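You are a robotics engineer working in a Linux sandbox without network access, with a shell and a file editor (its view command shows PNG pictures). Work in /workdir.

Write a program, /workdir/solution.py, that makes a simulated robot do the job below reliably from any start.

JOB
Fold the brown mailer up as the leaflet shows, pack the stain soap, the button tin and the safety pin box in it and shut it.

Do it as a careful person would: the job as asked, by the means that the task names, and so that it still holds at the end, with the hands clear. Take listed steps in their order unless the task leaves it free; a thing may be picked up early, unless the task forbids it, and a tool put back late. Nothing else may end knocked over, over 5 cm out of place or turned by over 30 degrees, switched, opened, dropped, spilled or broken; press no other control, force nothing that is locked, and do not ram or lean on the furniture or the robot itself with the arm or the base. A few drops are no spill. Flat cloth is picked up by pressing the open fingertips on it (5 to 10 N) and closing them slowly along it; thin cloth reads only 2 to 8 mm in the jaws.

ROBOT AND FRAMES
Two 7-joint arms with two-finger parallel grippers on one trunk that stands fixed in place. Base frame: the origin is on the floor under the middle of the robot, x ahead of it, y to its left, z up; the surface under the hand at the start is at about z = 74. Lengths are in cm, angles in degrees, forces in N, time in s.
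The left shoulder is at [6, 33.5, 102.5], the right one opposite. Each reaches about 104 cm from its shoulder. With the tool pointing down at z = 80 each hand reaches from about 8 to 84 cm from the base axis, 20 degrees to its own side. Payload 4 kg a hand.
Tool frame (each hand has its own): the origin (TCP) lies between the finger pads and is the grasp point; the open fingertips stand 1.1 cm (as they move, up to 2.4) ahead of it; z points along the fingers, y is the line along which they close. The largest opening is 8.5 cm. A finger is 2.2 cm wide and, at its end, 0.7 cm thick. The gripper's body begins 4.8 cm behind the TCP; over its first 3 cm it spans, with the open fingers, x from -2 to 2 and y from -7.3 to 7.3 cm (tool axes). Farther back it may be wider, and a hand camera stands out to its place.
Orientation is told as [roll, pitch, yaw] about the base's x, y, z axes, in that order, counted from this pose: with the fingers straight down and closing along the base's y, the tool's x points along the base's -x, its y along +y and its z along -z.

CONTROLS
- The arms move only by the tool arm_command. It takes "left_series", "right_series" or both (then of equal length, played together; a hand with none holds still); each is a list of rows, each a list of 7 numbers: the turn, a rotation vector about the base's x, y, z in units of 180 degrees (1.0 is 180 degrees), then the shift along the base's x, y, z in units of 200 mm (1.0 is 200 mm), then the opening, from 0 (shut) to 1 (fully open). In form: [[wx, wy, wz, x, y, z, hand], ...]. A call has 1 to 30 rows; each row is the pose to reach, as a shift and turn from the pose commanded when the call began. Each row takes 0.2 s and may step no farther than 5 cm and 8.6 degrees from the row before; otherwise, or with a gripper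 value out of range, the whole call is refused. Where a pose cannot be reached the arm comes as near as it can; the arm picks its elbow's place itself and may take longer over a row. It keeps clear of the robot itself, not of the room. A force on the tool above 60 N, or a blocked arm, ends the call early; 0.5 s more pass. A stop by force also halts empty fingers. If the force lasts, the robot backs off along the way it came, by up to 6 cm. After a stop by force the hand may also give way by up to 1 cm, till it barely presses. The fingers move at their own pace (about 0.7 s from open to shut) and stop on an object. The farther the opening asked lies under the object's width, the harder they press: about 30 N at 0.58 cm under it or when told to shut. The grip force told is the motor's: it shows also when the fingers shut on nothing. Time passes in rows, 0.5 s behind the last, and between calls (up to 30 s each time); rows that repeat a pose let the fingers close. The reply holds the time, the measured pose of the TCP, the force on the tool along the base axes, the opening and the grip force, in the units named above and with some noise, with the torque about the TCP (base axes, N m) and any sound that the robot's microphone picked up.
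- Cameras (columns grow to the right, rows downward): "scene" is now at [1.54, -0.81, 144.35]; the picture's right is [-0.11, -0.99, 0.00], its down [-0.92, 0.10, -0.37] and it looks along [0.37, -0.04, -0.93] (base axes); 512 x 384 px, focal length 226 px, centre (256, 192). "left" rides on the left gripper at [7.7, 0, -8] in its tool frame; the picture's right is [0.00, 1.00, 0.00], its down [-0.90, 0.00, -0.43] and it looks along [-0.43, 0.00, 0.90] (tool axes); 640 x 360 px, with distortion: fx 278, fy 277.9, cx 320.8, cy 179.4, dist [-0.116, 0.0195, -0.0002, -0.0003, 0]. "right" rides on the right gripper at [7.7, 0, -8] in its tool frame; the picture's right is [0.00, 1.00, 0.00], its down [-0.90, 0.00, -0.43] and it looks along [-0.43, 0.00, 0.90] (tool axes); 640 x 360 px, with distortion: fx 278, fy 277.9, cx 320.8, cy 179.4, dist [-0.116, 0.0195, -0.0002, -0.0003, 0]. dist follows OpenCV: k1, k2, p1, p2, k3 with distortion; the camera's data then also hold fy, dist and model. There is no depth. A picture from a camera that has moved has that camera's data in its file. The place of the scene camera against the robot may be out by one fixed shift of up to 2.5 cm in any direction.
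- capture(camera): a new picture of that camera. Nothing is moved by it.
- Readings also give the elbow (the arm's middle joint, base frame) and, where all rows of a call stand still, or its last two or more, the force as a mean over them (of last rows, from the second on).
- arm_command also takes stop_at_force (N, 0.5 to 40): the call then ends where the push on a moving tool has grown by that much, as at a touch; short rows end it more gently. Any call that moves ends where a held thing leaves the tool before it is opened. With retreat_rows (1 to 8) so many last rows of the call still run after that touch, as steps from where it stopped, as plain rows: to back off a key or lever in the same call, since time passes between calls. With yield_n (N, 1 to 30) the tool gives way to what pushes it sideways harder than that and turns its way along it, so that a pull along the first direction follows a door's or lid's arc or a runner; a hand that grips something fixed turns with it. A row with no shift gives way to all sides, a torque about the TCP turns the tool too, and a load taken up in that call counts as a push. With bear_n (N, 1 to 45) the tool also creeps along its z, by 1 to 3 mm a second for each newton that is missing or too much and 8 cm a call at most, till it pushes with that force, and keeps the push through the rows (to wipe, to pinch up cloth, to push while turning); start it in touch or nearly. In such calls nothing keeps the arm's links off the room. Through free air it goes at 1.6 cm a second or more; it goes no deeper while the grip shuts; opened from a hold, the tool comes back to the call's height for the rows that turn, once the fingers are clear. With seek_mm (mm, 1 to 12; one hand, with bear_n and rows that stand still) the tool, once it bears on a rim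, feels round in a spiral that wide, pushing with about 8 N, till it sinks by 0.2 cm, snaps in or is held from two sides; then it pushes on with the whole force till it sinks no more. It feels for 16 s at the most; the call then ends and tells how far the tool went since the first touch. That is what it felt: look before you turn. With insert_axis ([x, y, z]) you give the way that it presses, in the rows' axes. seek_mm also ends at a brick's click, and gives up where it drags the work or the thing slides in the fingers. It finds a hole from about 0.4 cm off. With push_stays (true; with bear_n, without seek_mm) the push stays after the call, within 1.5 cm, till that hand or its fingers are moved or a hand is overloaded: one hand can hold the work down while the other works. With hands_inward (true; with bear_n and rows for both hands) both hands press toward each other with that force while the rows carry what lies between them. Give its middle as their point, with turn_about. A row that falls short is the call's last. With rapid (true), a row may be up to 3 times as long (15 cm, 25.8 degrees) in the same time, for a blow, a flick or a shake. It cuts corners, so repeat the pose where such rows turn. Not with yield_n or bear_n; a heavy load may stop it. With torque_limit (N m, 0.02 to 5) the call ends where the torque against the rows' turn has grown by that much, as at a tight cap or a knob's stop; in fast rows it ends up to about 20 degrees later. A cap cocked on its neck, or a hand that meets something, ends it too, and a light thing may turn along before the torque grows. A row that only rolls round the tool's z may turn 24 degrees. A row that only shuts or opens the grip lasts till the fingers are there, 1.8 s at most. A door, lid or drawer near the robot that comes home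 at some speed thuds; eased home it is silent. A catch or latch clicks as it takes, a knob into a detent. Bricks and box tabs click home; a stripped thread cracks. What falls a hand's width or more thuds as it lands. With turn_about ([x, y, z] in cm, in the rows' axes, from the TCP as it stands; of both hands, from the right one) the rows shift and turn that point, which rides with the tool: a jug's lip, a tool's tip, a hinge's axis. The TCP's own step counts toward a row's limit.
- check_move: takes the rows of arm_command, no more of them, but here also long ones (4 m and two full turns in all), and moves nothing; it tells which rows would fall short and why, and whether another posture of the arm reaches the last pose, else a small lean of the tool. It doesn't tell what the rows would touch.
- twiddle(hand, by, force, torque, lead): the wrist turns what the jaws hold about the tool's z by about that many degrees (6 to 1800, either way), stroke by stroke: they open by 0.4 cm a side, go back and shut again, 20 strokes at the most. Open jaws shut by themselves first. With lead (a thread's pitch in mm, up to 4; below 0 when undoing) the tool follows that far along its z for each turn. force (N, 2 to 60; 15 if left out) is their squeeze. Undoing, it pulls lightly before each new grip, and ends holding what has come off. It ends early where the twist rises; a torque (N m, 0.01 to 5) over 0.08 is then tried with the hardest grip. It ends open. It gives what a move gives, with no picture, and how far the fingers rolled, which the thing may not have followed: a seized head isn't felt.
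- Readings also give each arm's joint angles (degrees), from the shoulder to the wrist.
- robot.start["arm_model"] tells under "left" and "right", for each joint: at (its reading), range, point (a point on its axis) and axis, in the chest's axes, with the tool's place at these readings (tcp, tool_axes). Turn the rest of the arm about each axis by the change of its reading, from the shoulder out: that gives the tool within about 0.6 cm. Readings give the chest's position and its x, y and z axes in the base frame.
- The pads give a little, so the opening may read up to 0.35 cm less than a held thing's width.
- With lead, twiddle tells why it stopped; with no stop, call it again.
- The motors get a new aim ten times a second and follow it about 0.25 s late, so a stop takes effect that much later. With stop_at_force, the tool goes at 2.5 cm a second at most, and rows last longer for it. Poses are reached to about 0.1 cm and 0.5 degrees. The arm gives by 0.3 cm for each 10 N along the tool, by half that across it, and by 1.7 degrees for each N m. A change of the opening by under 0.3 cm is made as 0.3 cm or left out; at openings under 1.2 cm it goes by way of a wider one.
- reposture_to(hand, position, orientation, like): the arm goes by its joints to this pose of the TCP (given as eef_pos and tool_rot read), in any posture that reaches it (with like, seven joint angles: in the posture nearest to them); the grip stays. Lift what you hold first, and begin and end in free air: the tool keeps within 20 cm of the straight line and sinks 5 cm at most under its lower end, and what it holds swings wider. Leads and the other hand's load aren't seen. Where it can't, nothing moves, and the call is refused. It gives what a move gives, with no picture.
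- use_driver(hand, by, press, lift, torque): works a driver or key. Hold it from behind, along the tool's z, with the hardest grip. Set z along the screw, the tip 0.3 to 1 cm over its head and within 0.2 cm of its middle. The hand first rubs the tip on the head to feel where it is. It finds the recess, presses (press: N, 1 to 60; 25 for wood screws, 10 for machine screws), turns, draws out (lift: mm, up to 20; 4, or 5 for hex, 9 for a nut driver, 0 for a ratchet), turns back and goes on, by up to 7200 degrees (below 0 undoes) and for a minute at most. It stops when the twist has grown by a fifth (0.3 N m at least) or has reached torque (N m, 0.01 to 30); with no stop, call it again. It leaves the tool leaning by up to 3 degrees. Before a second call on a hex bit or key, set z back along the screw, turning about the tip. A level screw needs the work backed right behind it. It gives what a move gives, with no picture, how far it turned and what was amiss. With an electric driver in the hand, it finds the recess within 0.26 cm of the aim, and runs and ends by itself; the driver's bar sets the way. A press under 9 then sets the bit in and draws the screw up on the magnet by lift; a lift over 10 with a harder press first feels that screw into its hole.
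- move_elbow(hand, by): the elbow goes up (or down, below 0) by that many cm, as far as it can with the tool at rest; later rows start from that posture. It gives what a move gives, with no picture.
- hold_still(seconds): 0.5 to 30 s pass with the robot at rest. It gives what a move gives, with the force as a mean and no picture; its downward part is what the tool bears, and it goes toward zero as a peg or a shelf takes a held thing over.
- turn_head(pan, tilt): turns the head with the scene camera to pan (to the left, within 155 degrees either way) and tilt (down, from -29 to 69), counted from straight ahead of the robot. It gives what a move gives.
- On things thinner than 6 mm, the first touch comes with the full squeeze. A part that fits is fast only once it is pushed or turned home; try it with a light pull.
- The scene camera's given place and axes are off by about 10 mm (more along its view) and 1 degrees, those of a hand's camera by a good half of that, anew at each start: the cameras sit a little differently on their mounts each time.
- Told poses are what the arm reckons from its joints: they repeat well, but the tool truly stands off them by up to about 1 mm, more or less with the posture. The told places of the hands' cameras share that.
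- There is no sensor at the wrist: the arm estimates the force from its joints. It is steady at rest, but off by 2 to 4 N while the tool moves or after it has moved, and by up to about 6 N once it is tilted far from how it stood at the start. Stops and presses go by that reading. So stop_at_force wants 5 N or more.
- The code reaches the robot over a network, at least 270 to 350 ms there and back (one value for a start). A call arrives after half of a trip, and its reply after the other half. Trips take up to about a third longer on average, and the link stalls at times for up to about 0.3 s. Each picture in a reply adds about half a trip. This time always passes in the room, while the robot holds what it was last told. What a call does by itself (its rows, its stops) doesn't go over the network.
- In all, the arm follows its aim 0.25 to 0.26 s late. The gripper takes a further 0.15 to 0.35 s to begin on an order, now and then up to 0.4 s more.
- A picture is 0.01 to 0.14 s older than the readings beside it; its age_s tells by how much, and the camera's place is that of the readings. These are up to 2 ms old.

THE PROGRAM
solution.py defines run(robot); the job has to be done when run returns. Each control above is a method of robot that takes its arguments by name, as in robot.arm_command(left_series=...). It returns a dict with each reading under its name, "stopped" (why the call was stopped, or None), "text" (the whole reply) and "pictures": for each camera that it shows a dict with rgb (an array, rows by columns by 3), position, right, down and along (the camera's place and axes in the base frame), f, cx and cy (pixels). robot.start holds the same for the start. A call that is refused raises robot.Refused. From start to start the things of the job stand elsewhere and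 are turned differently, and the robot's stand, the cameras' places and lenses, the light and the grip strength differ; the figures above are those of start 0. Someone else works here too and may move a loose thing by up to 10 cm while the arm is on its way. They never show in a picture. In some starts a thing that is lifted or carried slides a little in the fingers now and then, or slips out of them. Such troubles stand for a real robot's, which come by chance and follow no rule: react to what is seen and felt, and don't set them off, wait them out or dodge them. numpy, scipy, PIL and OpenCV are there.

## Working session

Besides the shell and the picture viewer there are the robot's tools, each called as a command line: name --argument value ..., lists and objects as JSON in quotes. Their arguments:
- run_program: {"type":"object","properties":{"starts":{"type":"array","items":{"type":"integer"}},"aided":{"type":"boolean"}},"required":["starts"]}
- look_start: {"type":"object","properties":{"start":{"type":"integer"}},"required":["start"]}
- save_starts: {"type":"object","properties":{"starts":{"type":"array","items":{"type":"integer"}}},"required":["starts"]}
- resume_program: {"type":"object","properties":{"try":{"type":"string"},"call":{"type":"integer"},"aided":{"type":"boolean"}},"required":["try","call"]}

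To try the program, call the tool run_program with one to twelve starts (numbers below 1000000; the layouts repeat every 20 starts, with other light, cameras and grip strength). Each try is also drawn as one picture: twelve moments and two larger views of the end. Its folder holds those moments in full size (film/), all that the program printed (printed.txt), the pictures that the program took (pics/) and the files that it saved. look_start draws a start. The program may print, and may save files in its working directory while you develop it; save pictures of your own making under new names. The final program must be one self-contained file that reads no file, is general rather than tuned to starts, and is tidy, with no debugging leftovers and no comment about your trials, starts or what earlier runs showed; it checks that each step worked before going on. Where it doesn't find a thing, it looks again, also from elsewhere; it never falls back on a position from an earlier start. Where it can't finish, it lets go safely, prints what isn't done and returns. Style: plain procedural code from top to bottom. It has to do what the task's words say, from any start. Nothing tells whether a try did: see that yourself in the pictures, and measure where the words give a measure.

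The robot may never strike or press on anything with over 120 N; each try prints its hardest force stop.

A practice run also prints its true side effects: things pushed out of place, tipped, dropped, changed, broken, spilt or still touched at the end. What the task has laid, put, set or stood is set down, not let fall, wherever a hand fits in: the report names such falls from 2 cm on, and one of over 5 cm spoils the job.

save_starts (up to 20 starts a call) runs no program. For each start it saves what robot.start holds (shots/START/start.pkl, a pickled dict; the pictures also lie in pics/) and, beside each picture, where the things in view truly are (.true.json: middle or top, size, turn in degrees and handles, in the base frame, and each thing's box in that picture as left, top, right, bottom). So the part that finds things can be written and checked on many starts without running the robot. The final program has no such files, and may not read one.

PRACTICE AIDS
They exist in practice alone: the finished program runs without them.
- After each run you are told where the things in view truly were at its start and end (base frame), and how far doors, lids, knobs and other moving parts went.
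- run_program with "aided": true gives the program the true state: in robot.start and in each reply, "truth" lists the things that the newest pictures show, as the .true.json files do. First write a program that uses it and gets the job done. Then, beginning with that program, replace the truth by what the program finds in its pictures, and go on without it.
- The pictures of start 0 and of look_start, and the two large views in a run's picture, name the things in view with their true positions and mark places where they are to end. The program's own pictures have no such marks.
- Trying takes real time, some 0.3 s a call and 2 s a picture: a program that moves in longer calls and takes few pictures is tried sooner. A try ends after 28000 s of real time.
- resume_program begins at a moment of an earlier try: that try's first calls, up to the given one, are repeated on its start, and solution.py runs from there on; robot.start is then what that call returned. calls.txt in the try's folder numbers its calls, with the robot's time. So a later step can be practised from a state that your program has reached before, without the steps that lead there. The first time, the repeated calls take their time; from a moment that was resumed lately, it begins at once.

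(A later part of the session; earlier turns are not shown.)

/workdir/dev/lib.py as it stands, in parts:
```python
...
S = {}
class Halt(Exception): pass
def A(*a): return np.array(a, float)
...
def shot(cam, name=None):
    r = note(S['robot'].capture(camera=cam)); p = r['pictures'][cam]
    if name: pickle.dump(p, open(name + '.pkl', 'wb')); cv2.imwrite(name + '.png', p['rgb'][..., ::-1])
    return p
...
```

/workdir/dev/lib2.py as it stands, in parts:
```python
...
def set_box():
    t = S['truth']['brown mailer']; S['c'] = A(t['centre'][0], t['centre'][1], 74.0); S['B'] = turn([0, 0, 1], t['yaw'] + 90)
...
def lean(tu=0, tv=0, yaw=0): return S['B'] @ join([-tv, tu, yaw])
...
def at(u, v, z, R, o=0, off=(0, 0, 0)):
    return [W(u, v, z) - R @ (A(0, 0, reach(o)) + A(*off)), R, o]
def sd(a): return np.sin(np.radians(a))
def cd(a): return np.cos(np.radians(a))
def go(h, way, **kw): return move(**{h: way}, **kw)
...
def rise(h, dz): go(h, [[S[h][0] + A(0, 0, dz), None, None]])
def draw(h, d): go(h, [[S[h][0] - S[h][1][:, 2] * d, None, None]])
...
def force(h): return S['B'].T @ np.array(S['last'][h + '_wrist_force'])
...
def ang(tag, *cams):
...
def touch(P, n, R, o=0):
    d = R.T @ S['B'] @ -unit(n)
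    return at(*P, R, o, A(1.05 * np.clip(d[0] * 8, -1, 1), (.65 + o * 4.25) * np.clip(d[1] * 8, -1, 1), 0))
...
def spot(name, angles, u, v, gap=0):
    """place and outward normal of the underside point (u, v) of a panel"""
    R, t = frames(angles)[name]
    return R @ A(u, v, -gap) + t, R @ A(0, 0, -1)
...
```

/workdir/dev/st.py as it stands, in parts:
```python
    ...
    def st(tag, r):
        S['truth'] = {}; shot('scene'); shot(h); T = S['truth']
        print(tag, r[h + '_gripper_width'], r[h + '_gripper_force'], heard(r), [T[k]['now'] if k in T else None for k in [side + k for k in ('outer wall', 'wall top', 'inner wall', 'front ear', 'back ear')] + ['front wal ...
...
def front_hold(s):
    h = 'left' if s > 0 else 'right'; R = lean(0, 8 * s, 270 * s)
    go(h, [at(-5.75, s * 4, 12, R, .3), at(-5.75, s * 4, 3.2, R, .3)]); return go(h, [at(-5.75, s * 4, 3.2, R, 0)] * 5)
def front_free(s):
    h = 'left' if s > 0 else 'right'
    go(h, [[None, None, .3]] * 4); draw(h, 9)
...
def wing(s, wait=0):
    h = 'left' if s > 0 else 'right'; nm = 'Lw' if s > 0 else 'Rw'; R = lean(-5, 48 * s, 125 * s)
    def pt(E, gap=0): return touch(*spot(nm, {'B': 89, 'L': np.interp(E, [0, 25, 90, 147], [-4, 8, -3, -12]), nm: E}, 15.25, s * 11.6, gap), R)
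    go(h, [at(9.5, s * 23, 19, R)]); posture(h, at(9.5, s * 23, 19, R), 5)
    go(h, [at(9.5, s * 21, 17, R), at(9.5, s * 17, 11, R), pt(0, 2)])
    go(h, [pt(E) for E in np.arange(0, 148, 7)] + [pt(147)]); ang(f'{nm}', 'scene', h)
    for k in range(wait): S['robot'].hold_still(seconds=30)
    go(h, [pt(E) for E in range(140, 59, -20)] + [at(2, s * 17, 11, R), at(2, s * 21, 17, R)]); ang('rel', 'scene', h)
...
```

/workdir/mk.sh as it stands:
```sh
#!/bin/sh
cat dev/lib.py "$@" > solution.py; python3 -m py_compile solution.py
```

resume_program --try "021_start15" --call 94 --aided true

```text
start 15: the program ran to its end; ended at 682 s after 218 calls; force stops 0; side effects: none; picture: runs/055_start15/film.png
truly, at the start (base frame, cm): brown mailer middle [37.6, 12.8, 74.1], turned -92.0 degrees; stain soap middle [50.4, -28.5, 75.7], turned -97.0 degrees; brown mailer inside top [38.0, 12.8, 74.3], turned -92.0 degrees; button tin middle [41.5, -26.8, 75.7], turned -101.0 degrees; safety pin box middle [58.7, -30.2, 75.7], turned -106.0 degrees; brown mailer back wall middle [46.4, 12.6, 74.1], turned to -0.0 degrees (shut 90.0, open 0.0); brown mailer right back ear middle [46.0, 1.1, 74.1], turned to 0.0 degrees (shut 90.0, open 0.0); brown mailer right outer wall middle [37.3, 0.3, 74.1], turned to -0.0 degrees (shut 90.0, open 0.0); brown mailer lid middle [55.1, 12.4, 74.1], turned to -0.0 degrees (shut 90.0, open 0.0); brown mailer right lid wing middle [54.8, 1.8, 74.1], turned to 0.0 degrees (shut 90.0, open 0.0); goods board middle [50.4, -28.5, 74.4], turned -101.0 degrees; brown mailer right wall top middle [37.2, -3.2, 74.1], turned to 0.0 degrees (shut 90.0, open 0.0); brown mailer right inner wall middle [37.1, -6.6, 74.1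], turned to 0.0 degrees (shut 90.0, open 0.0); brown mailer left back ear middle [46.6, 24.1, 74.1], turned to 0.0 degrees (shut 90.0, open 0.0); brown mailer front wall middle [28.8, 13.1, 74.1], turned to 0.0 degrees (shut 90.0, open 0.0); brown mailer right front ear middle [28.6, 1.6, 74.1], turned to -0.0 degrees (shut 90.0, open 0.0)
truly, at the end (base frame, cm): brown mailer middle [43.1, 14.4, 74.1], turned -90.0 degrees; stain soap middle [50.4, -28.5, 75.7], turned -97.0 degrees; brown mailer inside top [43.5, 14.4, 74.3], turned -90.0 degrees; button tin middle [41.5, -26.8, 75.7], turned -101.0 degrees; safety pin box middle [58.7, -30.2, 75.7], turned -106.0 degrees; brown mailer right wall top middle [43.1, 5.4, 80.5], turned to 89.1 degrees (shut 90.0, open 0.0); brown mailer right lid wing middle [47.2, 5.8, 86.2], turned to 79.7 degrees (shut 90.0, open 0.0); brown mailer right front ear middle [40.0, 5.4, 77.2], turned to 89.5 degrees (shut 90.0, open 0.0); brown mailer tuck flap middle [47.5, 14.4, 92.5], turned to 72.3 degrees (shut 90.0, open 0.0); brown mailer front wall middle [37.5, 14.4, 77.3], turned to 90.2 degrees (shut 90.0, open 0.0); brown mailer right inner wall middle [43.1, 5.7, 77.4], turned to 90.2 degrees (shut 90.0, open 0.0); brown mailer right outer wall middle [43.1, 5.0, 77.3], turned to 89.6 degrees (shut 90.0, open 0.0); brown mailer lid middle [49.5, 14.4, 85.9], turned to -5.6 degrees (shut 90.0, open 0.0); brown mailer right back ear middle [46.3, 5.4, 77.2], turned to 89.5 degrees (shut 90.0, open 0.0); brown mailer left lid wing middle [47.1, 22.7, 86.2], turned to 86.8 degrees (shut 90.0, open 0.0); brown mailer back wall middle [48.8, 14.4, 77.3], turned to 89.1 degrees (shut 90.0, open 0.0)
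truly, parts that move: brown mailer back wall turns from 90 (shut) to 0 (open) degrees: -0 at the start, -0 to 89.8 on the way, 89.1 at the end; brown mailer right back ear turns from 90 (shut) to 0 (open) degrees: 0 at the start, 0 to 90 on the way, 89.5 at the end; brown mailer right outer wall turns from 90 (shut) to 0 (open) degrees: -0 at the start, -0 to 90.4 on the way, 89.6 at the end; brown mailer lid turns from 90 (shut) to 0 (open) degrees: -0 at the start, -9.6 to -0 on the way, -5.6 at the end; brown mailer right lid wing turns from 90 (shut) to 0 (open) degrees: 0 at the start, -29.2 to 147.5 on the way, 79.7 at the end; brown mailer right wall top turns from 90 (shut) to 0 (open) degrees: 0 at the start, 0 to 98.3 on the way, 89.1 at the end; brown mailer right inner wall turns from 90 (shut) to 0 (open) degrees: 0 at the start, 0 to 106.8 on the way, 90.2 at the end; brown mailer left back ear turns from 90 (shut) to 0 (open) degrees: 0 at the start, 0 to 89.9 on the way, 89.5 at the end
]: F=90 B=89 LID=-3 T=90 Lo=90 Lt=90 Rbe=90 Ro=90 Rt=89 Ri=90 box[0.  0.  0.2] y-90.0 tilt0 q[ 67  58  82 129 -73  71 -34][  0  63 -16 110 -96  75  79] | L[-5.7   4.02  3.23] F[ 1. -1.  1.] R[ 3.11 -5.61 17.68] F[2. 2. 4.]
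120 w0.26 f28.2 []: F=90 B=89 LID=-3 T=119 Lo=90 Lt=90 Rbe=90 Ro=90 Rt=89 Ri=90 Rw=-8 box[0.  0.  0.2] y-90.0 tilt0 q[ 67  58  82 129 -73  71 -34][  1  66 -14 109 -96  76 110] | L[-5.68  4.01  3.23] F[ 2. -2.  1.] R[ 3.38 -5.59 15.84] F[2. 1. 0.]
142 w0.26 f28.4 []: F=89 B=89 LID=-2 T=141 Lo=90 Lt=90 Li=89 Ro=90 Rt=89 Ri=90 Rw=-29 box[0.  0.  0.2] y-90.0 tilt0 q[ 67  58  82 129 -73  71 -34][  2  67 -13 107 -96  77 131] | L[-5.68  4.    3.22] F[ 3. -2.  1.] R[ 4.2  -5.58 14.71] F[ 2. -0.  1.]
off: F=90 B=89 LID=-4 T=72 Lfe=90 Lo=90 Lt=90 Li=89 Ro=90 Rt=89 Ri=90 Rw=-13 box[-0.1  0.   0.2] y-90.0 tilt0 q[ 67  58  82 129 -73  71 -34][-13  60 -11 112 -82  82  58] | L[-5.72  3.99  3.21] F[-0. -1.  1.] R[  3.47 -17.62  18.79] F[ 5.  2. -0.]
from [ -3.  32.  -3. 104. -60.  56.  96.]
posture right [ -6.  33.  -8. 104. -58.  55.  95.] [ -7.  33.  -9. 104. -57.  54.  94.] [] 0.07
Rw: F=90 B=90 LID=-7 T=73 Lfe=90 Lo=90 Lt=90 Li=89 Rbe=90 Ro=90 Rt=89 Ri=90 Rw=148 box[0.  0.1 0.2] y-89.0 tilt0 q[ 67  58  82 129 -73  71 -34][  8  44 -24 112 -88  25 115] | L[-5.71  4.05  3.22] F[ 1. -0. -0.] R[ 3.45 -5.75  9.68] F[ 1. -0. -1.]
rel: F=90 B=90 LID=-6 Lo=90 Lt=90 Li=89 Rbe=90 Ro=90 Rt=89 Ri=90 Rw=80 box[-0.1  0.   0.2] y-90.0 tilt0 q[ 67  58  82 129 -73  71 -34][ -9  29 -16 119 -66  44 104] | L[-5.74  4.    3.2 ] F[ 1. -2.  1.] R[  1.96 -21.    16.95] F[ 2.  1. -2.]
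from [-13.  45.  36.  86. -58.  98. 118.]
posture left [-37.  42.  -6.  86. -39.  81. 103.] [-38.  42.  -8.  85. -38.  80. 102.] [] 0.14
Lw: F=90 B=90 LID=-7 T=72 Lfe=90 Lbe=90 Lo=90 Lt=90 Li=89 Lw=148 Ro=90 Rt=89 Ri=90 box[ 0.  -0.1  0.2] y-91.0 tilt0 q[-29  42 -17 115 -53  48 115][  66   44   25   95  -35   42 -113] | L[3.42 5.72 9.68] F[-2.  1.  1.] R[-5.68 -4.05  3.24] F[ 3. -3.  1.]
rel: F=90 B=89 LID=-6 Lfe=90 Lbe=90 Lo=90 Lt=90 Li=90 Lw=87 Rbe=90 Ro=90 Rt=89 Ri=90 Rw=80 box[-0.1  0.   0.2] y-90.0 tilt0 q[-42  36  -8 102 -38  73 111][  66   44   25   95  -35   42 -113] | L[ 1.99 20.93 16.99] F[ 0. -1. -2.] R[-5.76 -4.03  3.25] F[ 1. -0. -2.]
end: F=90 B=89 LID=-6 T=72 Lt=90 Lw=87 Rfe=90 Rbe=90 Ro=90 Rt=89 Ri=90 Rw=80 box[-0.1  0.   0.1] y-90.0 tilt0 q[-42  36  -8 102 -38  73 111][  68   36   29   93  -29   53 -117] | L[ 1.99 20.93 16.99] F[ 0. -2. -2.] R[-5.76 -5.24 12.17] F[ 2.  0. -3.]
```

```bash
cd /workdir && tail -3 runs/055_start15/calls.txt && cat > dev/e30.py <<'E'
def main(robot):
    import time
    shot('scene'); shot('left'); set_box()
    front_hold(-1)
    for w in (0, 3, 8, 20):
        t = time.time(); wing(1, w); print('waited', w, time.time() - t)
    front_free(-1); ang('end', 'scene', 'left', 'right')
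E
./mk.sh dev/lib2.py dev/st.py dev/e30.py
```

```text
310 680.5 s capture
311 681.0 s capture
312 681.5 s capture
```

resume_program --try "055_start15" --call 312 --aided true

```text
start 15: the program ran to its end; ended at 1710 s after 76 calls; force stops 0; side effects: none; picture: runs/056_start15/film.png
truly, at the start (base frame, cm): brown mailer middle [37.6, 12.8, 74.1], turned -92.0 degrees; stain soap middle [50.4, -28.5, 75.7], turned -97.0 degrees; brown mailer inside top [38.0, 12.8, 74.3], turned -92.0 degrees; button tin middle [41.5, -26.8, 75.7], turned -101.0 degrees; safety pin box middle [58.7, -30.2, 75.7], turned -106.0 degrees; brown mailer back wall middle [46.4, 12.6, 74.1], turned to -0.0 degrees (shut 90.0, open 0.0); brown mailer right back ear middle [46.0, 1.1, 74.1], turned to 0.0 degrees (shut 90.0, open 0.0); brown mailer right outer wall middle [37.3, 0.3, 74.1], turned to -0.0 degrees (shut 90.0, open 0.0); brown mailer lid middle [55.1, 12.4, 74.1], turned to -0.0 degrees (shut 90.0, open 0.0); brown mailer right lid wing middle [54.8, 1.8, 74.1], turned to 0.0 degrees (shut 90.0, open 0.0); goods board middle [50.4, -28.5, 74.4], turned -101.0 degrees; brown mailer right wall top middle [37.2, -3.2, 74.1], turned to 0.0 degrees (shut 90.0, open 0.0); brown mailer right inner wall middle [37.1, -6.6, 74.1], turned to 0.0 degrees (shut 90.0, open 0.0); brown mailer left back ear middle [46.6, 24.1, 74.1], turned to 0.0 degrees (shut 90.0, open 0.0); brown mailer front wall middle [28.8, 13.1, 74.1], turned to 0.0 degrees (shut 90.0, open 0.0); brown mailer right front ear middle [28.6, 1.6, 74.1], turned to -0.0 degrees (shut 90.0, open 0.0)
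truly, at the end (base frame, cm): brown mailer middle [43.0, 14.2, 74.1], turned -90.0 degrees; stain soap middle [50.4, -28.5, 75.7], turned -97.0 degrees; brown mailer inside top [43.4, 14.2, 74.3], turned -90.0 degrees; button tin middle [41.5, -26.8, 75.7], turned -101.0 degrees; safety pin box middle [58.7, -30.2, 75.7], turned -106.0 degrees; brown mailer right wall top middle [43.0, 5.2, 80.5], turned to 88.9 degrees (shut 90.0, open 0.0); brown mailer right lid wing middle [47.1, 5.6, 86.2], turned to 78.8 degrees (shut 90.0, open 0.0); brown mailer right front ear middle [39.9, 5.2, 77.2], turned to 89.5 degrees (shut 90.0, open 0.0); brown mailer tuck flap middle [47.5, 14.2, 92.5], turned to 72.2 degrees (shut 90.0, open 0.0); brown mailer front wall middle [37.4, 14.2, 77.3], turned to 89.8 degrees (shut 90.0, open 0.0); brown mailer right inner wall middle [43.0, 5.6, 77.4], turned to 90.4 degrees (shut 90.0, open 0.0); brown mailer right outer wall middle [43.0, 4.9, 77.3], turned to 89.6 degrees (shut 90.0, open 0.0); brown mailer lid middle [49.4, 14.2, 85.9], turned to -5.7 degrees (shut 90.0, open 0.0); brown mailer right back ear middle [46.2, 5.2, 77.2], turned to 89.5 degrees (shut 90.0, open 0.0); brown mailer left lid wing middle [47.1, 22.5, 86.2], turned to 87.7 degrees (shut 90.0, open 0.0); brown mailer back wall middle [48.7, 14.2, 77.3], turned to 89.1 degrees (shut 90.0, open 0.0)
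truly, parts that move: brown mailer back wall turns from 90 (shut) to 0 (open) degrees: -0 at the start, -0 to 89.6 on the way, 89.1 at the end; brown mailer right back ear turns from 90 (shut) to 0 (open) degrees: 0 at the start, 0 to 90 on the way, 89.5 at the end; brown mailer right outer wall turns from 90 (shut) to 0 (open) degrees: -0 at the start, -0 to 90.4 on the way, 89.6 at the end; brown mailer lid turns from 90 (shut) to 0 (open) degrees: -0 at the start, -9.6 to -0 on the way, -5.7 at the end; brown mailer right lid wing turns from 90 (shut) to 0 (open) degrees: 0 at the start, -29.2 to 147.5 on the way, 78.8 at the end; brown mailer right wall top turns from 90 (shut) to 0 (open) degrees: 0 at the start, 0 to 98.3 on the way, 88.9 at the end; brown mailer right inner wall turns from 90 (shut) to 0 (open) degrees: 0 at the start, 0 to 106.8 on the way, 90.4 at the end; brown mailer left back ear turns from 90 (shut) to 0 (open) degrees: 0 at the start, 0 to 89.9 on the way, 89.5 at the end
from [-39.  42.  -8.  86. -38.  80. 102.]
posture left [-37.  41.  -6.  86. -39.  81. 103.] [-39.  42.  -8.  86. -38.  80. 102.] [] 0.08
Lw: F=90 B=89 LID=-8 T=72 Lfe=90 Lbe=90 Lo=90 Lt=90 Li=90 Lw=146 Rfe=90 Rbe=90 Ro=90 Rt=89 Ri=90 box[ 0.  -0.1  0.2] y-91.0 tilt0 | L[3.46 5.77 9.7 ] F[-2.  0. -0.] R[-5.74 -4.01  3.23] F[ 4. -2. -2.]
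rel: F=90 B=89 LID=-6 Lfe=90 Lbe=90 Lo=90 Lt=90 Li=90 Lw=87 Rbe=90 Ro=90 Rt=89 Ri=90 Rw=80 box[-0.1  0.   0.2] y-90.0 tilt0 | L[ 2.08 20.94 17.01] F[-1.  0. -1.] R[-5.79 -3.98  3.22] F[ 2. -2. -2.]
waited 0 13.754004955291748
from [-39.  42.  -9.  86. -37.  80. 102.]
posture left [-37.  41.  -6.  86. -39.  81. 103.] [-38.  42.  -7.  86. -38.  80. 102.] [] 0.03
Lw: F=90 B=89 LID=-8 T=72 Lfe=90 Lbe=90 Lo=90 Lt=90 Li=90 Lw=147 Rbe=90 Ro=90 Rt=89 Ri=90 box[ 0.  -0.1  0.2] y-91.0 tilt0 | L[3.42 5.71 9.68] F[-2. -1. -0.] R[-5.76 -4.    3.22] F[ 3. -3. -3.]
rel: F=90 B=89 LID=-6 Lfe=90 Lbe=90 Lo=90 Lt=90 Li=90 Lw=88 Rbe=90 Ro=90 Rt=89 Ri=90 Rw=80 box[-0.1  0.   0.2] y-90.0 tilt0 | L[ 1.96 21.06 16.97] F[ 1. -2. -2.] R[-5.79 -3.98  3.22] F[ 3. -2. -2.]
waited 3 111.68160438537598
from [-38.  42.  -8.  85. -37.  80. 102.]
posture left [-37.  41.  -6.  86. -39.  81. 103.] [-39.  42.  -8.  86. -38.  80. 102.] [] 0.04
Lw: F=90 B=89 LID=-9 T=72 Lfe=90 Lbe=90 Lo=90 Lt=90 Li=90 Lw=145 Rbe=90 Ro=90 Rt=89 Ri=90 box[ 0.  -0.1  0.2] y-91.0 tilt0 | L[3.45 5.74 9.73] F[-2. -1.  1.] R[-5.73 -4.02  3.23] F[ 3. -2.  1.]
rel: F=90 B=89 LID=-6 Lfe=90 Lbe=90 Lo=90 Lt=90 Li=90 Lw=88 Rbe=90 Ro=90 Rt=89 Ri=90 Rw=79 box[-0.1 -0.1  0.2] y-90.0 tilt0 | L[ 2.06 20.94 16.98] F[ 0. -1. -1.] R[-5.76 -4.    3.22] F[ 2. -1. -2.]
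waited 8 312.88370752334595
from [-38.  42.  -8.  86. -38.  80. 102.]
posture left [-37.  41.  -6.  86. -39.  81. 103.] [-38.  42.  -8.  86. -38.  80. 102.] [] 0.08
Lw: F=90 B=89 LID=-9 T=72 Lfe=90 Lbe=90 Lo=90 Lt=90 Li=90 Lw=144 Rbe=90 Ro=90 Rt=89 Ri=90 box[ 0.  -0.2  0.2] y-91.0 tilt0 | L[3.45 5.77 9.72] F[-3. -0.  1.] R[-5.73 -4.02  3.25] F[ 4. -2. -1.]
rel: F=90 B=89 LID=-6 Lfe=90 Lbe=90 Lo=90 Lt=89 Li=90 Lw=88 Rbe=90 Ro=90 Rt=89 Ri=90 Rw=79 box[-0.1 -0.2  0.2] y-90.0 tilt0 | L[ 1.88 21.09 17.03] F[ 1. -2. -1.] R[-5.77 -4.02  3.23] F[ 3. -3.  1.]
waited 20 702.5327694416046
end: F=90 B=89 LID=-6 T=72 Lt=89 Lw=88 Rfe=90 Rbe=90 Ro=90 Rt=89 Ri=90 Rw=79 box[-0.1 -0.2  0.1] y-90.0 tilt0 | L[ 1.95 21.03 17.04] F[ 1. -2. -0.] R[-5.81 -5.28 12.25] F[ 1. -2. -2.]
```

```bash
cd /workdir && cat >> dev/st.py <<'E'
def tuck_crease(v=-3):
    R = lean(0, -5, -270)
    def g(T, dz=0):
        front = 5.65 - 4.2 * sd(T) + .15 * cd(T); back = np.interp(T, [110, 140], [7.6, 5.85])
        return at((front + back) / 2, v, 17.4 + 4.2 * cd(T) + .15 * sd(T) + dz, R, (back - front) / 8.5)
    go('right', [at(-4, -12, 25, R, .7), g(70, 4), g(70, 1)]); ang('over', 'scene', 'right')
    for a, b in ((70, 110), (110, 140), (140, 160), (160, 175)):
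        st(b, 'right', go('right', [g(T) for T in np.linspace(a, b, 8)] + [g(b)] * 2))
    st('shut', 'right', go('right', [[None, None, 0]] * 4))
    S['robot'].hold_still(seconds=20); ang('held', 'scene', 'right')
    go('right', [g(T) for T in np.linspace(170, 80, 12)] + [g(80, 4)]); ang('rel', 'scene', 'right')
E
cat > dev/e31.py <<'E'
def main(robot):
    shot('scene'); shot('left'); set_box()
    go('right', [at(-6, -14, 16, lean(0, -5, -270), .3)])
    go('left', [at(-6, 16, 16, lean(0, 8, 200), .3), at(-6, 8, 16, lean(0, 8, 270), .3)])
    front_hold(1); tuck_crease()
E
./mk.sh dev/lib2.py dev/st.py dev/e31.py
```

```text
(no output)
```

resume_program --try "055_start15" --call 312 --aided true

```text
start 15: the program ran to its end; ended at 748 s after 30 calls; force stops 0; side effects: kit box front is still touched; picture: runs/057_start15/film.png
truly, at the start (base frame, cm): brown mailer middle [37.6, 12.8, 74.1], turned -92.0 degrees; stain soap middle [50.4, -28.5, 75.7], turned -97.0 degrees; brown mailer inside top [38.0, 12.8, 74.3], turned -92.0 degrees; button tin middle [41.5, -26.8, 75.7], turned -101.0 degrees; safety pin box middle [58.7, -30.2, 75.7], turned -106.0 degrees; brown mailer back wall middle [46.4, 12.6, 74.1], turned to -0.0 degrees (shut 90.0, open 0.0); brown mailer right back ear middle [46.0, 1.1, 74.1], turned to 0.0 degrees (shut 90.0, open 0.0); brown mailer right outer wall middle [37.3, 0.3, 74.1], turned to -0.0 degrees (shut 90.0, open 0.0); brown mailer lid middle [55.1, 12.4, 74.1], turned to -0.0 degrees (shut 90.0, open 0.0); brown mailer right lid wing middle [54.8, 1.8, 74.1], turned to 0.0 degrees (shut 90.0, open 0.0); goods board middle [50.4, -28.5, 74.4], turned -101.0 degrees; brown mailer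 right wall top middle [37.2, -3.2, 74.1], turned to 0.0 degrees (shut 90.0, open 0.0); brown mailer right inner wall middle [37.1, -6.6, 74.1], turned to 0.0 degrees (shut 90.0, open 0.0); brown mailer left back ear middle [46.6, 24.1, 74.1], turned to 0.0 degrees (shut 90.0, open 0.0); brown mailer front wall middle [28.8, 13.1, 74.1], turned to 0.0 degrees (shut 90.0, open 0.0); brown mailer right front ear middle [28.6, 1.6, 74.1], turned to -0.0 degrees (shut 90.0, open 0.0)
truly, at the end (base frame, cm): brown mailer middle [43.0, 14.4, 74.2], turned -90.0 degrees; stain soap middle [50.4, -28.5, 75.7], turned -97.0 degrees; brown mailer inside top [43.4, 14.4, 74.3], turned -90.0 degrees; button tin middle [41.5, -26.8, 75.7], turned -101.0 degrees; safety pin box middle [58.7, -30.2, 75.7], turned -106.0 degrees; brown mailer front wall middle [37.3, 14.4, 77.3], turned to 89.9 degrees (shut 90.0, open 0.0); brown mailer left wall top middle [43.0, 23.4, 80.5], turned to 89.8 degrees (shut 90.0, open 0.0); brown mailer left inner wall middle [42.9, 23.0, 77.4], turned to 89.6 degrees (shut 90.0, open 0.0); brown mailer left outer wall middle [42.9, 23.8, 77.4], turned to 89.6 degrees (shut 90.0, open 0.0); brown mailer tuck flap middle [46.4, 14.4, 90.8], turned to 104.4 degrees (shut 90.0, open 0.0); brown mailer left lid wing middle [46.5, 22.7, 86.1], turned to 86.8 degrees (shut 90.0, open 0.0); brown mailer back wall middle [48.7, 14.4, 77.3], turned to 89.7 degrees (shut 90.0, open 0.0); brown mailer lid middle [48.9, 14.4, 85.9], turned to -1.5 degrees (shut 90.0, open 0.0); brown mailer right lid wing middle [46.7, 5.8, 86.1], turned to 79.6 degrees (shut 90.0, open 0.0); brown mailer right front ear middle [39.9, 5.4, 77.2], turned to 89.5 degrees (shut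 90.0, open 0.0); brown mailer right inner wall middle [43.0, 5.8, 77.4], turned to 90.3 degrees (shut 90.0, open 0.0)
truly, parts that move: brown mailer back wall turns from 90 (shut) to 0 (open) degrees: -0 at the start, -0 to 89.8 on the way, 89.7 at the end; brown mailer right back ear turns from 90 (shut) to 0 (open) degrees: 0 at the start, 0 to 89.5 on the way, 89.5 at the end; brown mailer right outer wall turns from 90 (shut) to 0 (open) degrees: -0 at the start, -0 to 89.6 on the way, 89.6 at the end; brown mailer lid turns from 90 (shut) to 0 (open) degrees: -0 at the start, -5.6 to 1 on the way, -1.5 at the end; brown mailer right lid wing turns from 90 (shut) to 0 (open) degrees: 0 at the start, 0 to 79.7 on the way, 79.6 at the end; brown mailer right wall top turns from 90 (shut) to 0 (open) degrees: 0 at the start, 0 to 89.1 on the way, 89.1 at the end; brown mailer right inner wall turns from 90 (shut) to 0 (open) degrees: 0 at the start, 0 to 90.3 on the way, 90.3 at the end; brown mailer left back ear turns from 90 (shut) to 0 (open) degrees: 0 at the start, 0 to 89.5 on the way, 89.5 at the end
over: F=90 B=89 LID=-5 T=72 Lfe=90 Lbe=90 Lo=90 Lt=90 Li=90 Lw=87 Rfe=90 Ri=90 Rw=80 box[-0.1  0.   0.2] y-90.0 tilt0 | L[-5.76  4.08  3.17] F[ 1. -1.  0.] R[ 4.72 -2.93 19.97] F[ 1. -1. -1.]
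110 w6.01 f0.6 []: F=90 B=89 LID=-3 T=110 Lo=90 Lt=90 Li=90 Lw=87 Rfe=90 Rt=89 Rw=80 box[-0.1  0.   0.2] y-90.0 tilt0 | L[-5.76  4.05  3.19] F[ 1. -0.  0.] R[ 4.63 -2.95 16.16] F[ 1. -1. -0.]
140 w3.04 f1.2 []: F=90 B=89 LID=1 T=138 Lo=90 Lt=90 Li=90 Lw=87 Rfe=90 Rt=89 Rw=80 box[-0.1  0.   0.2] y-90.0 tilt0 | L[-5.76  4.06  3.19] F[ 1. -0.  1.] R[ 4.3  -2.96 14.34] F[3. 0. 2.]
160 w1.82 f1.6 []: F=90 B=90 T=158 Lo=90 Lt=90 Li=90 Lw=87 Rfe=90 Rt=89 Rw=80 box[-0.1  0.   0.2] y-90.0 tilt0 | L[-5.77  4.06  3.2 ] F[1. 0. 1.] R[ 5.   -3.   13.67] F[ 0. -2.  2.]
175 w0.89 f3.8 []: F=90 B=90 T=172 Lo=90 Lt=90 Li=90 Lw=87 Rfe=90 Rt=89 Rw=80 box[-0.1  0.   0.2] y-90.0 tilt0 | L[-5.75  4.05  3.2 ] F[ 1. -0.  1.] R[ 5.47 -3.   13.29] F[-1. -0.  2.]
shut w0.89 f3.8 []: F=90 B=90 T=172 Lo=90 Lt=90 Li=90 Lw=87 Rfe=90 Rt=89 Rw=80 box[-0.1  0.   0.2] y-90.0 tilt0 | L[-5.76  4.05  3.19] F[ 2. -1.  1.] R[ 5.48 -3.   13.29] F[-0.  0.  1.]
held: F=90 B=90 T=172 Lo=90 Lt=90 Li=90 Lw=87 Rfe=90 Rt=89 Rw=80 box[-0.1  0.   0.2] y-90.0 tilt0 | L[-5.76  4.05  3.19] F[ 2. -1.  1.] R[ 5.48 -3.   13.29] F[-0.  0.  1.]
rel: F=90 B=90 LID=-2 T=104 Lo=90 Lt=90 Li=90 Lw=87 Rfe=90 Ri=90 Rw=80 box[-0.1  0.   0.2] y-90.0 tilt0 | L[-5.76  4.06  3.18] F[ 0. -2.  1.] R[ 4.65 -3.06 22.28] F[ 2. -0. -2.]
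```

```bash
cd /workdir && cat >> dev/st.py <<'E'
def top_hold(s):
    h = 'left' if s > 0 else 'right'; R = lean(0, 14 * s, 270 * s)
    go(h, [at(-3, s * 10.2, 11, R, 0)] + [at(-3, s * 9.85, 7.6, R, 0)] * 3); go(h, [at(-3, s * 9.85, 6.1, R, 0)] * 3, speed=.4)
def corner(L, T, tilt, h=3.3, gap=0, wide=0, v=-2, d=None):
    """fingertips on the lid's back and on the tuck's face; tilt toward +u"""
    a = dict(B=90, L=L, T=T); R = lean(tilt, 0, -270); y = A(cd(tilt), 0, -sd(tilt)); z = A(sd(tilt), 0, cd(tilt))
    Q = spot('T', a, 22.9 + h, v)[0]; C = spot('L', a, 22.9, v)[0]; D = spot('L', a, 21.9, v)[0] - C
    if d is None: d = (Q - C) @ z / (D @ z)
    P = C + D * d; back = max(P @ y, C @ y) + gap; front = back - wide if wide else Q @ y
    return at(*(P + y * ((front + back) / 2 - P @ y)), R, (back - front) / 8.5), d
def close_lid():
    c = lambda *a, **k: corner(*a, **k)[0]
    def first(T, dz=0):
        R = lean(15, 0, -270); y = A(cd(15), 0, -sd(15)); a = dict(B=90, L=0, T=T)
        Q = spot('T', a, 26.2, -2)[0]; w = (spot('L', a, 20.5, -2)[0] - Q) @ y + np.interp(T, [95, 122], [1.5, 0])
        return at(*(Q + y * w / 2 + A(0, 0, dz)), R, w / 8.5)
    go('right', [at(-4, -12, 25, lean(0, 0, -270), .6), first(70, 4), first(70, 1)]); ang('over', 'scene', 'right')
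    st('grip', 'right', go('right', [first(T) for T in np.linspace(70, 122, 12)] + [c(0, 122, 15)] * 3)); d = corner(0, 122, 15)[1]; print('d', d)
    for a, b in ((0, 16), (16, 24), (24, 32), (32, 48), (48, 60), (60, 67)):
        st(b, 'right', go('right', [c(L, 122, 15 - L) for L in np.arange(a, b + .1, 2)]))
        if abs(force('right')[2]) > 12: raise Halt()
    w = S['right'][2] * 8.5
    st('upright', 'right', go('right', [c(67 + 5 * k, 122, -52 * (1 - k), wide=w + (4.6 - w) * k, d=d) for k in np.linspace(0, 1, 9)]))
    for a, b in ((72, 80), (80, 86), (86, 91)):
        st(b, 'right', go('right', [c(L, 122, 0, wide=4.6, d=d) for L in np.arange(a, b + .1, 1)] + [c(b, 122, 0, wide=4.6, d=d)]))
    rise('right', 10); ang('free', 'scene', 'right')
E
cat > dev/e32.py <<'E'
def main(robot):
    shot('scene'); shot('left'); set_box()
    go('right', [at(-6, -14, 16, lean(0, -5, -270), .3)])
    go('left', [at(-4, 18, 16, lean(0, 14, 200), 0), at(-3, 13, 14, lean(0, 14, 270), 0)])
    top_hold(1); ang('held', 'scene', 'left'); close_lid(); draw('left', 8); ang('end', 'scene', 'right', 'left')
E
./mk.sh dev/lib2.py dev/st.py dev/e32.py
```

```text
(no output)
```

resume_program --try "055_start15" --call 312 --aided true

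```text
start 15: the program ran to its end; ended at 743 s after 51 calls; force stops 0; side effects: none; picture: runs/058_start15/film.png
truly, at the start (base frame, cm): brown mailer middle [37.6, 12.8, 74.1], turned -92.0 degrees; stain soap middle [50.4, -28.5, 75.7], turned -97.0 degrees; brown mailer inside top [38.0, 12.8, 74.3], turned -92.0 degrees; button tin middle [41.5, -26.8, 75.7], turned -101.0 degrees; safety pin box middle [58.7, -30.2, 75.7], turned -106.0 degrees; brown mailer back wall middle [46.4, 12.6, 74.1], turned to -0.0 degrees (shut 90.0, open 0.0); brown mailer right back ear middle [46.0, 1.1, 74.1], turned to 0.0 degrees (shut 90.0, open 0.0); brown mailer right outer wall middle [37.3, 0.3, 74.1], turned to -0.0 degrees (shut 90.0, open 0.0); brown mailer lid middle [55.1, 12.4, 74.1], turned to -0.0 degrees (shut 90.0, open 0.0); brown mailer right lid wing middle [54.8, 1.8, 74.1], turned to 0.0 degrees (shut 90.0, open 0.0); goods board middle [50.4, -28.5, 74.4], turned -101.0 degrees; brown mailer right wall top middle [37.2, -3.2, 74.1], turned to 0.0 degrees (shut 90.0, open 0.0); brown mailer right inner wall middle [37.1, -6.6, 74.1], turned to 0.0 degrees (shut 90.0, open 0.0); brown mailer left back ear middle [46.6, 24.1, 74.1], turned to 0.0 degrees (shut 90.0, open 0.0); brown mailer front wall middle [28.8, 13.1, 74.1], turned to 0.0 degrees (shut 90.0, open 0.0); brown mailer right front ear middle [28.6, 1.6, 74.1], turned to -0.0 degrees (shut 90.0, open 0.0)
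truly, at the end (base frame, cm): brown mailer middle [42.7, 14.2, 74.1], turned -92.0 degrees; stain soap middle [50.4, -28.5, 75.7], turned -97.0 degrees; button tin middle [41.5, -26.8, 75.7], turned -101.0 degrees; safety pin box middle [58.7, -30.2, 75.7], turned -106.0 degrees; brown mailer tuck flap middle [36.9, 14.4, 85.6], turned to 62.7 degrees (shut 90.0, open 0.0); brown mailer left lid wing middle [42.7, 22.5, 81.8], turned to 88.2 degrees (shut 90.0, open 0.0); brown mailer left wall top middle [43.1, 23.2, 80.5], turned to 89.8 degrees (shut 90.0, open 0.0); brown mailer lid middle [43.8, 14.2, 83.7], turned to 53.2 degrees (shut 90.0, open 0.0); brown mailer right lid wing middle [42.1, 6.0, 81.8], turned to 88.2 degrees (shut 90.0, open 0.0); brown mailer left outer wall middle [43.1, 23.6, 77.3], turned to 89.6 degrees (shut 90.0, open 0.0); brown mailer right wall top middle [42.4, 5.2, 80.4], turned to 92.7 degrees (shut 90.0, open 0.0); brown mailer front wall middle [37.1, 14.4, 77.3], turned to 90.9 degrees (shut 90.0, open 0.0); brown mailer right inner wall middle [42.4, 5.6, 77.3], turned to 86.6 degrees (shut 90.0, open 0.0); brown mailer right outer wall middle [42.4, 4.9, 77.3], turned to 89.6 degrees (shut 90.0, open 0.0); brown mailer back wall middle [48.3, 14.0, 77.3], turned to 91.2 degrees (shut 90.0, open 0.0); mailer leaflet middle [67.5, 49.0, 88.3], turned -90.0 degrees
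truly, parts that move: brown mailer back wall turns from 90 (shut) to 0 (open) degrees: -0 at the start, -0 to 91.2 on the way, 91.2 at the end; brown mailer right back ear turns from 90 (shut) to 0 (open) degrees: 0 at the start, 0 to 89.5 on the way, 89.5 at the end; brown mailer right outer wall turns from 90 (shut) to 0 (open) degrees: -0 at the start, -0 to 89.6 on the way, 89.6 at the end; brown mailer lid turns from 90 (shut) to 0 (open) degrees: -0 at the start, -5.6 to 85.7 on the way, 53.2 at the end; brown mailer right lid wing turns from 90 (shut) to 0 (open) degrees: 0 at the start, 0 to 88.9 on the way, 88.2 at the end; brown mailer right wall top turns from 90 (shut) to 0 (open) degrees: 0 at the start, 0 to 92.8 on the way, 92.7 at the end; brown mailer right inner wall turns from 90 (shut) to 0 (open) degrees: 0 at the start, 0 to 90.2 on the way, 86.6 at the end; brown mailer left back ear turns from 90 (shut) to 0 (open) degrees: 0 at the start, 0 to 89.5 on the way, 89.5 at the end
ox[0.  0.  0.1] y-90.0 tilt0 | L[-2.86  9.79  6.42] F[-0.  0. 10.] R[ 0.76 -1.95 14.03] F[ 3. -0.  1.]
32 w3.2 f2.7 []: F=90 B=91 LID=29 T=122 Lfe=90 Lo=90 Lt=90 Li=90 Lw=87 Ro=90 Rt=93 Ri=87 Rw=84 box[-0.1 -0.1  0.1] y-91.0 tilt0 | L[-2.86  9.77  6.42] F[-0. -0. 10.] R[-0.19 -1.97 13.39] F[ 2. -5.  2.]
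48 w3.2 f1.4 []: F=90 B=91 LID=45 T=123 Lfe=90 Lo=90 Lt=90 Li=90 Lw=88 Rfe=90 Ro=90 Rt=93 Ri=87 Rw=88 box[-0.1 -0.1  0.1] y-91.0 tilt0 | L[-2.86  9.78  6.41] F[-0. -0. 10.] R[-1.9  -1.91 11.45] F[ 2. -2.  2.]
REACH ["right hand out of reach, approached as far as the arm can: row 4 (row 4: the arm would meet the robot's body; short by 0.4 cm and 2.0 degrees)"]
60 w3.2 f2.1 []: F=90 LID=49 T=123 Lo=90 Lt=90 Li=90 Lw=88 Rfe=90 Ro=90 Rt=93 Ri=87 Rw=88 box[-0.1 -0.1  0.1] y-91.0 tilt0 | L[-2.86  9.78  6.41] F[-0. -0. 10.] R[-2.24 -1.89 10.85] F[ 3. -0.  2.]
REACH ["right hand out of reach, approached as far as the arm can: row 1 (row 1: the arm would meet the robot's body; short by 1.5 cm and 8.0 degrees)"]
67 w3.2 f2.6 []: F=90 LID=49 T=123 Lo=90 Lt=90 Li=90 Lw=88 Rfe=90 Ro=90 Rt=93 Ri=87 Rw=88 box[-0.1 -0.1  0.1] y-91.0 tilt0 | L[-2.86  9.77  6.41] F[-0. -0. 10.] R[-2.25 -1.9  10.84] F[3. 0. 2.]
REACH ["right hand out of reach, approached as far as the arm can: row 1 (row 1: the arm would meet the robot's body; short by 1.4 cm and 7.0 degrees)"]
upright w3.2 f2.1 []: F=90 LID=49 T=123 Lo=90 Lt=90 Li=90 Lw=88 Rfe=90 Ro=90 Rt=93 Ri=87 Rw=88 box[-0.1 -0.1  0.1] y-91.0 tilt0 | L[-2.87  9.77  6.41] F[-0. -0. 10.] R[-2.36 -1.9  10.98] F[3. 0. 1.]
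80 w4.59 f0.6 []: F=90 LID=78 T=79 Lo=90 Lt=90 Li=90 Lw=89 Rfe=90 Ro=90 Rt=93 Ri=87 Rw=89 box[-0.3 -0.2  0.1] y-92.0 tilt0 | L[-2.87  9.76  6.41] F[-0. -0. 10.] R[-4.96 -2.05  8.08] F[ 1. -2.  2.]
86 w4.59 f1.1 []: F=90 LID=83 T=68 Lo=90 Lt=90 Lw=89 Rfe=90 Ro=90 Rt=93 Ri=87 Rw=89 box[-0.3 -0.2  0.1] y-92.0 tilt0 | L[-2.87  9.76  6.41] F[-0. -0. 10.] R[-5.08 -2.02  7.33] F[-1. -1.  3.]
91 w4.69 f1.7 []: F=91 B=91 LID=86 T=59 Lo=90 Lt=90 Lw=89 Rfe=90 Ro=90 Rt=93 Ri=87 Rw=89 box[-0.3 -0.2  0.1] y-92.0 tilt0 | L[-2.87  9.77  6.41] F[-0. -0. 10.] R[-4.87 -2.03  6.94] F[ 2. -3.  6.]
free: F=91 B=91 LID=53 T=63 Lo=90 Lt=90 Lw=88 Ro=90 Rt=93 Ri=87 Rw=88 box[-0.4 -0.2  0.1] y-92.0 tilt0 | L[-2.87  9.77  6.41] F[-0. -0. 10.] R[-5.11 -2.   16.47] F[ 1. -1. -2.]
end: F=91 B=91 LID=53 T=63 Lo=90 Lt=90 Lw=88 Ro=90 Rt=93 Ri=87 Rw=88 box[-0.4 -0.2  0.1] y-92.0 tilt0 | L[-2.94 11.84 13.85] F[ 1. -2. -1.] R[-5.14 -1.97 16.42] F[ 0. -1. -1.]
```

```bash
cd /workdir && cat >> dev/st.py <<'E'
def corner2(L, T, h=3.3, d=4.5, v=0, tilt=None, wide=None, dz=0):
    a = dict(B=90.5, L=L, T=T); Q = spot('T', a, 22.9 + h, v)[0]; P = spot('L', a, 22.9 - d, v)[0]; k = P - Q
    tilt = np.degrees(np.arctan2(-k[2], k[0])) if tilt is None else tilt; w = wide or np.linalg.norm(k)
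    return at(*(P - A(cd(tilt), 0, -sd(tilt)) * w / 2 + A(0, 0, dz)), lean(tilt, 0, -270), w / 8.5), tilt, w
def close_lid():
    R = lean(0, 0, -270)
    def back(L, gap=0):
        P = spot('L', dict(B=90.5, L=L), 20.4, 0, gap)[0]; return at(P[0] + .65, 0, P[2], R, 0)
    R = lean(15, 0, -270)
    def back(L, gap=0): return touch(*spot('L', dict(B=90.5, L=L), 21.4, 0, gap), lean(np.interp(L, [0, 30], [20, 0]), 0, -270))
    go('right', [at(-4, -12, 25, lean(0, 0, -270), 0), at(11, 0, 23, lean(20, 0, -270), 0), back(-6, 1.5)]); ang('behind', 'scene', 'right')
    for a, b in ((-6, 15), (15, 40), (40, 72)):
        st(b, 'right', go('right', [back(L) for L in np.arange(a, b + .1, 2.)]))
    go('right', [back(L) for L in range(70, 30, -8)] + [back(34, 3)]); ang('rel', 'scene', 'right')
    c = lambda *a, **k: corner2(*a, **k)[0]
    go('right', [c(46, 70, dz=6), c(46, 70, dz=3), c(46, 70, dz=3)])
    st('on', 'right', go('right', [c(46, 70), c(48, 74)], speed=1))
    K = [(48, 74), (55, 120), (62, 122), (68, 118)]
    for a, b in zip(K, K[1:]):
        st(b, 'right', go('right', [c(*k) for k in np.linspace(a, b, 8)] + [c(*b)]))
        if abs(force('right')[2]) > 12: raise Halt()
    _, t, w = corner2(68, 118)
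    st('upright', 'right', go('right', [c(68 + 5 * k, 118, tilt=t * (1 - k), wide=w + (6 - w) * k) for k in np.linspace(0, 1, 9)]))
    for a, b in ((73, 80), (80, 86), (86, 92)):
        st(b, 'right', go('right', [c(L, 118, tilt=0, wide=6) for L in np.arange(a, b + .1, 1)] + [c(b, 118, tilt=0, wide=6)] * 2))
    rise('right', 10); ang('free', 'scene', 'right')
E
sed -i "s/at(-3, s \* 9.85, 6.1, R, 0)/at(-3, s * 9.85, 5.9, R, 0)/" dev/st.py
./mk.sh dev/lib2.py dev/st.py dev/e32.py
```

```text
(no output)
```

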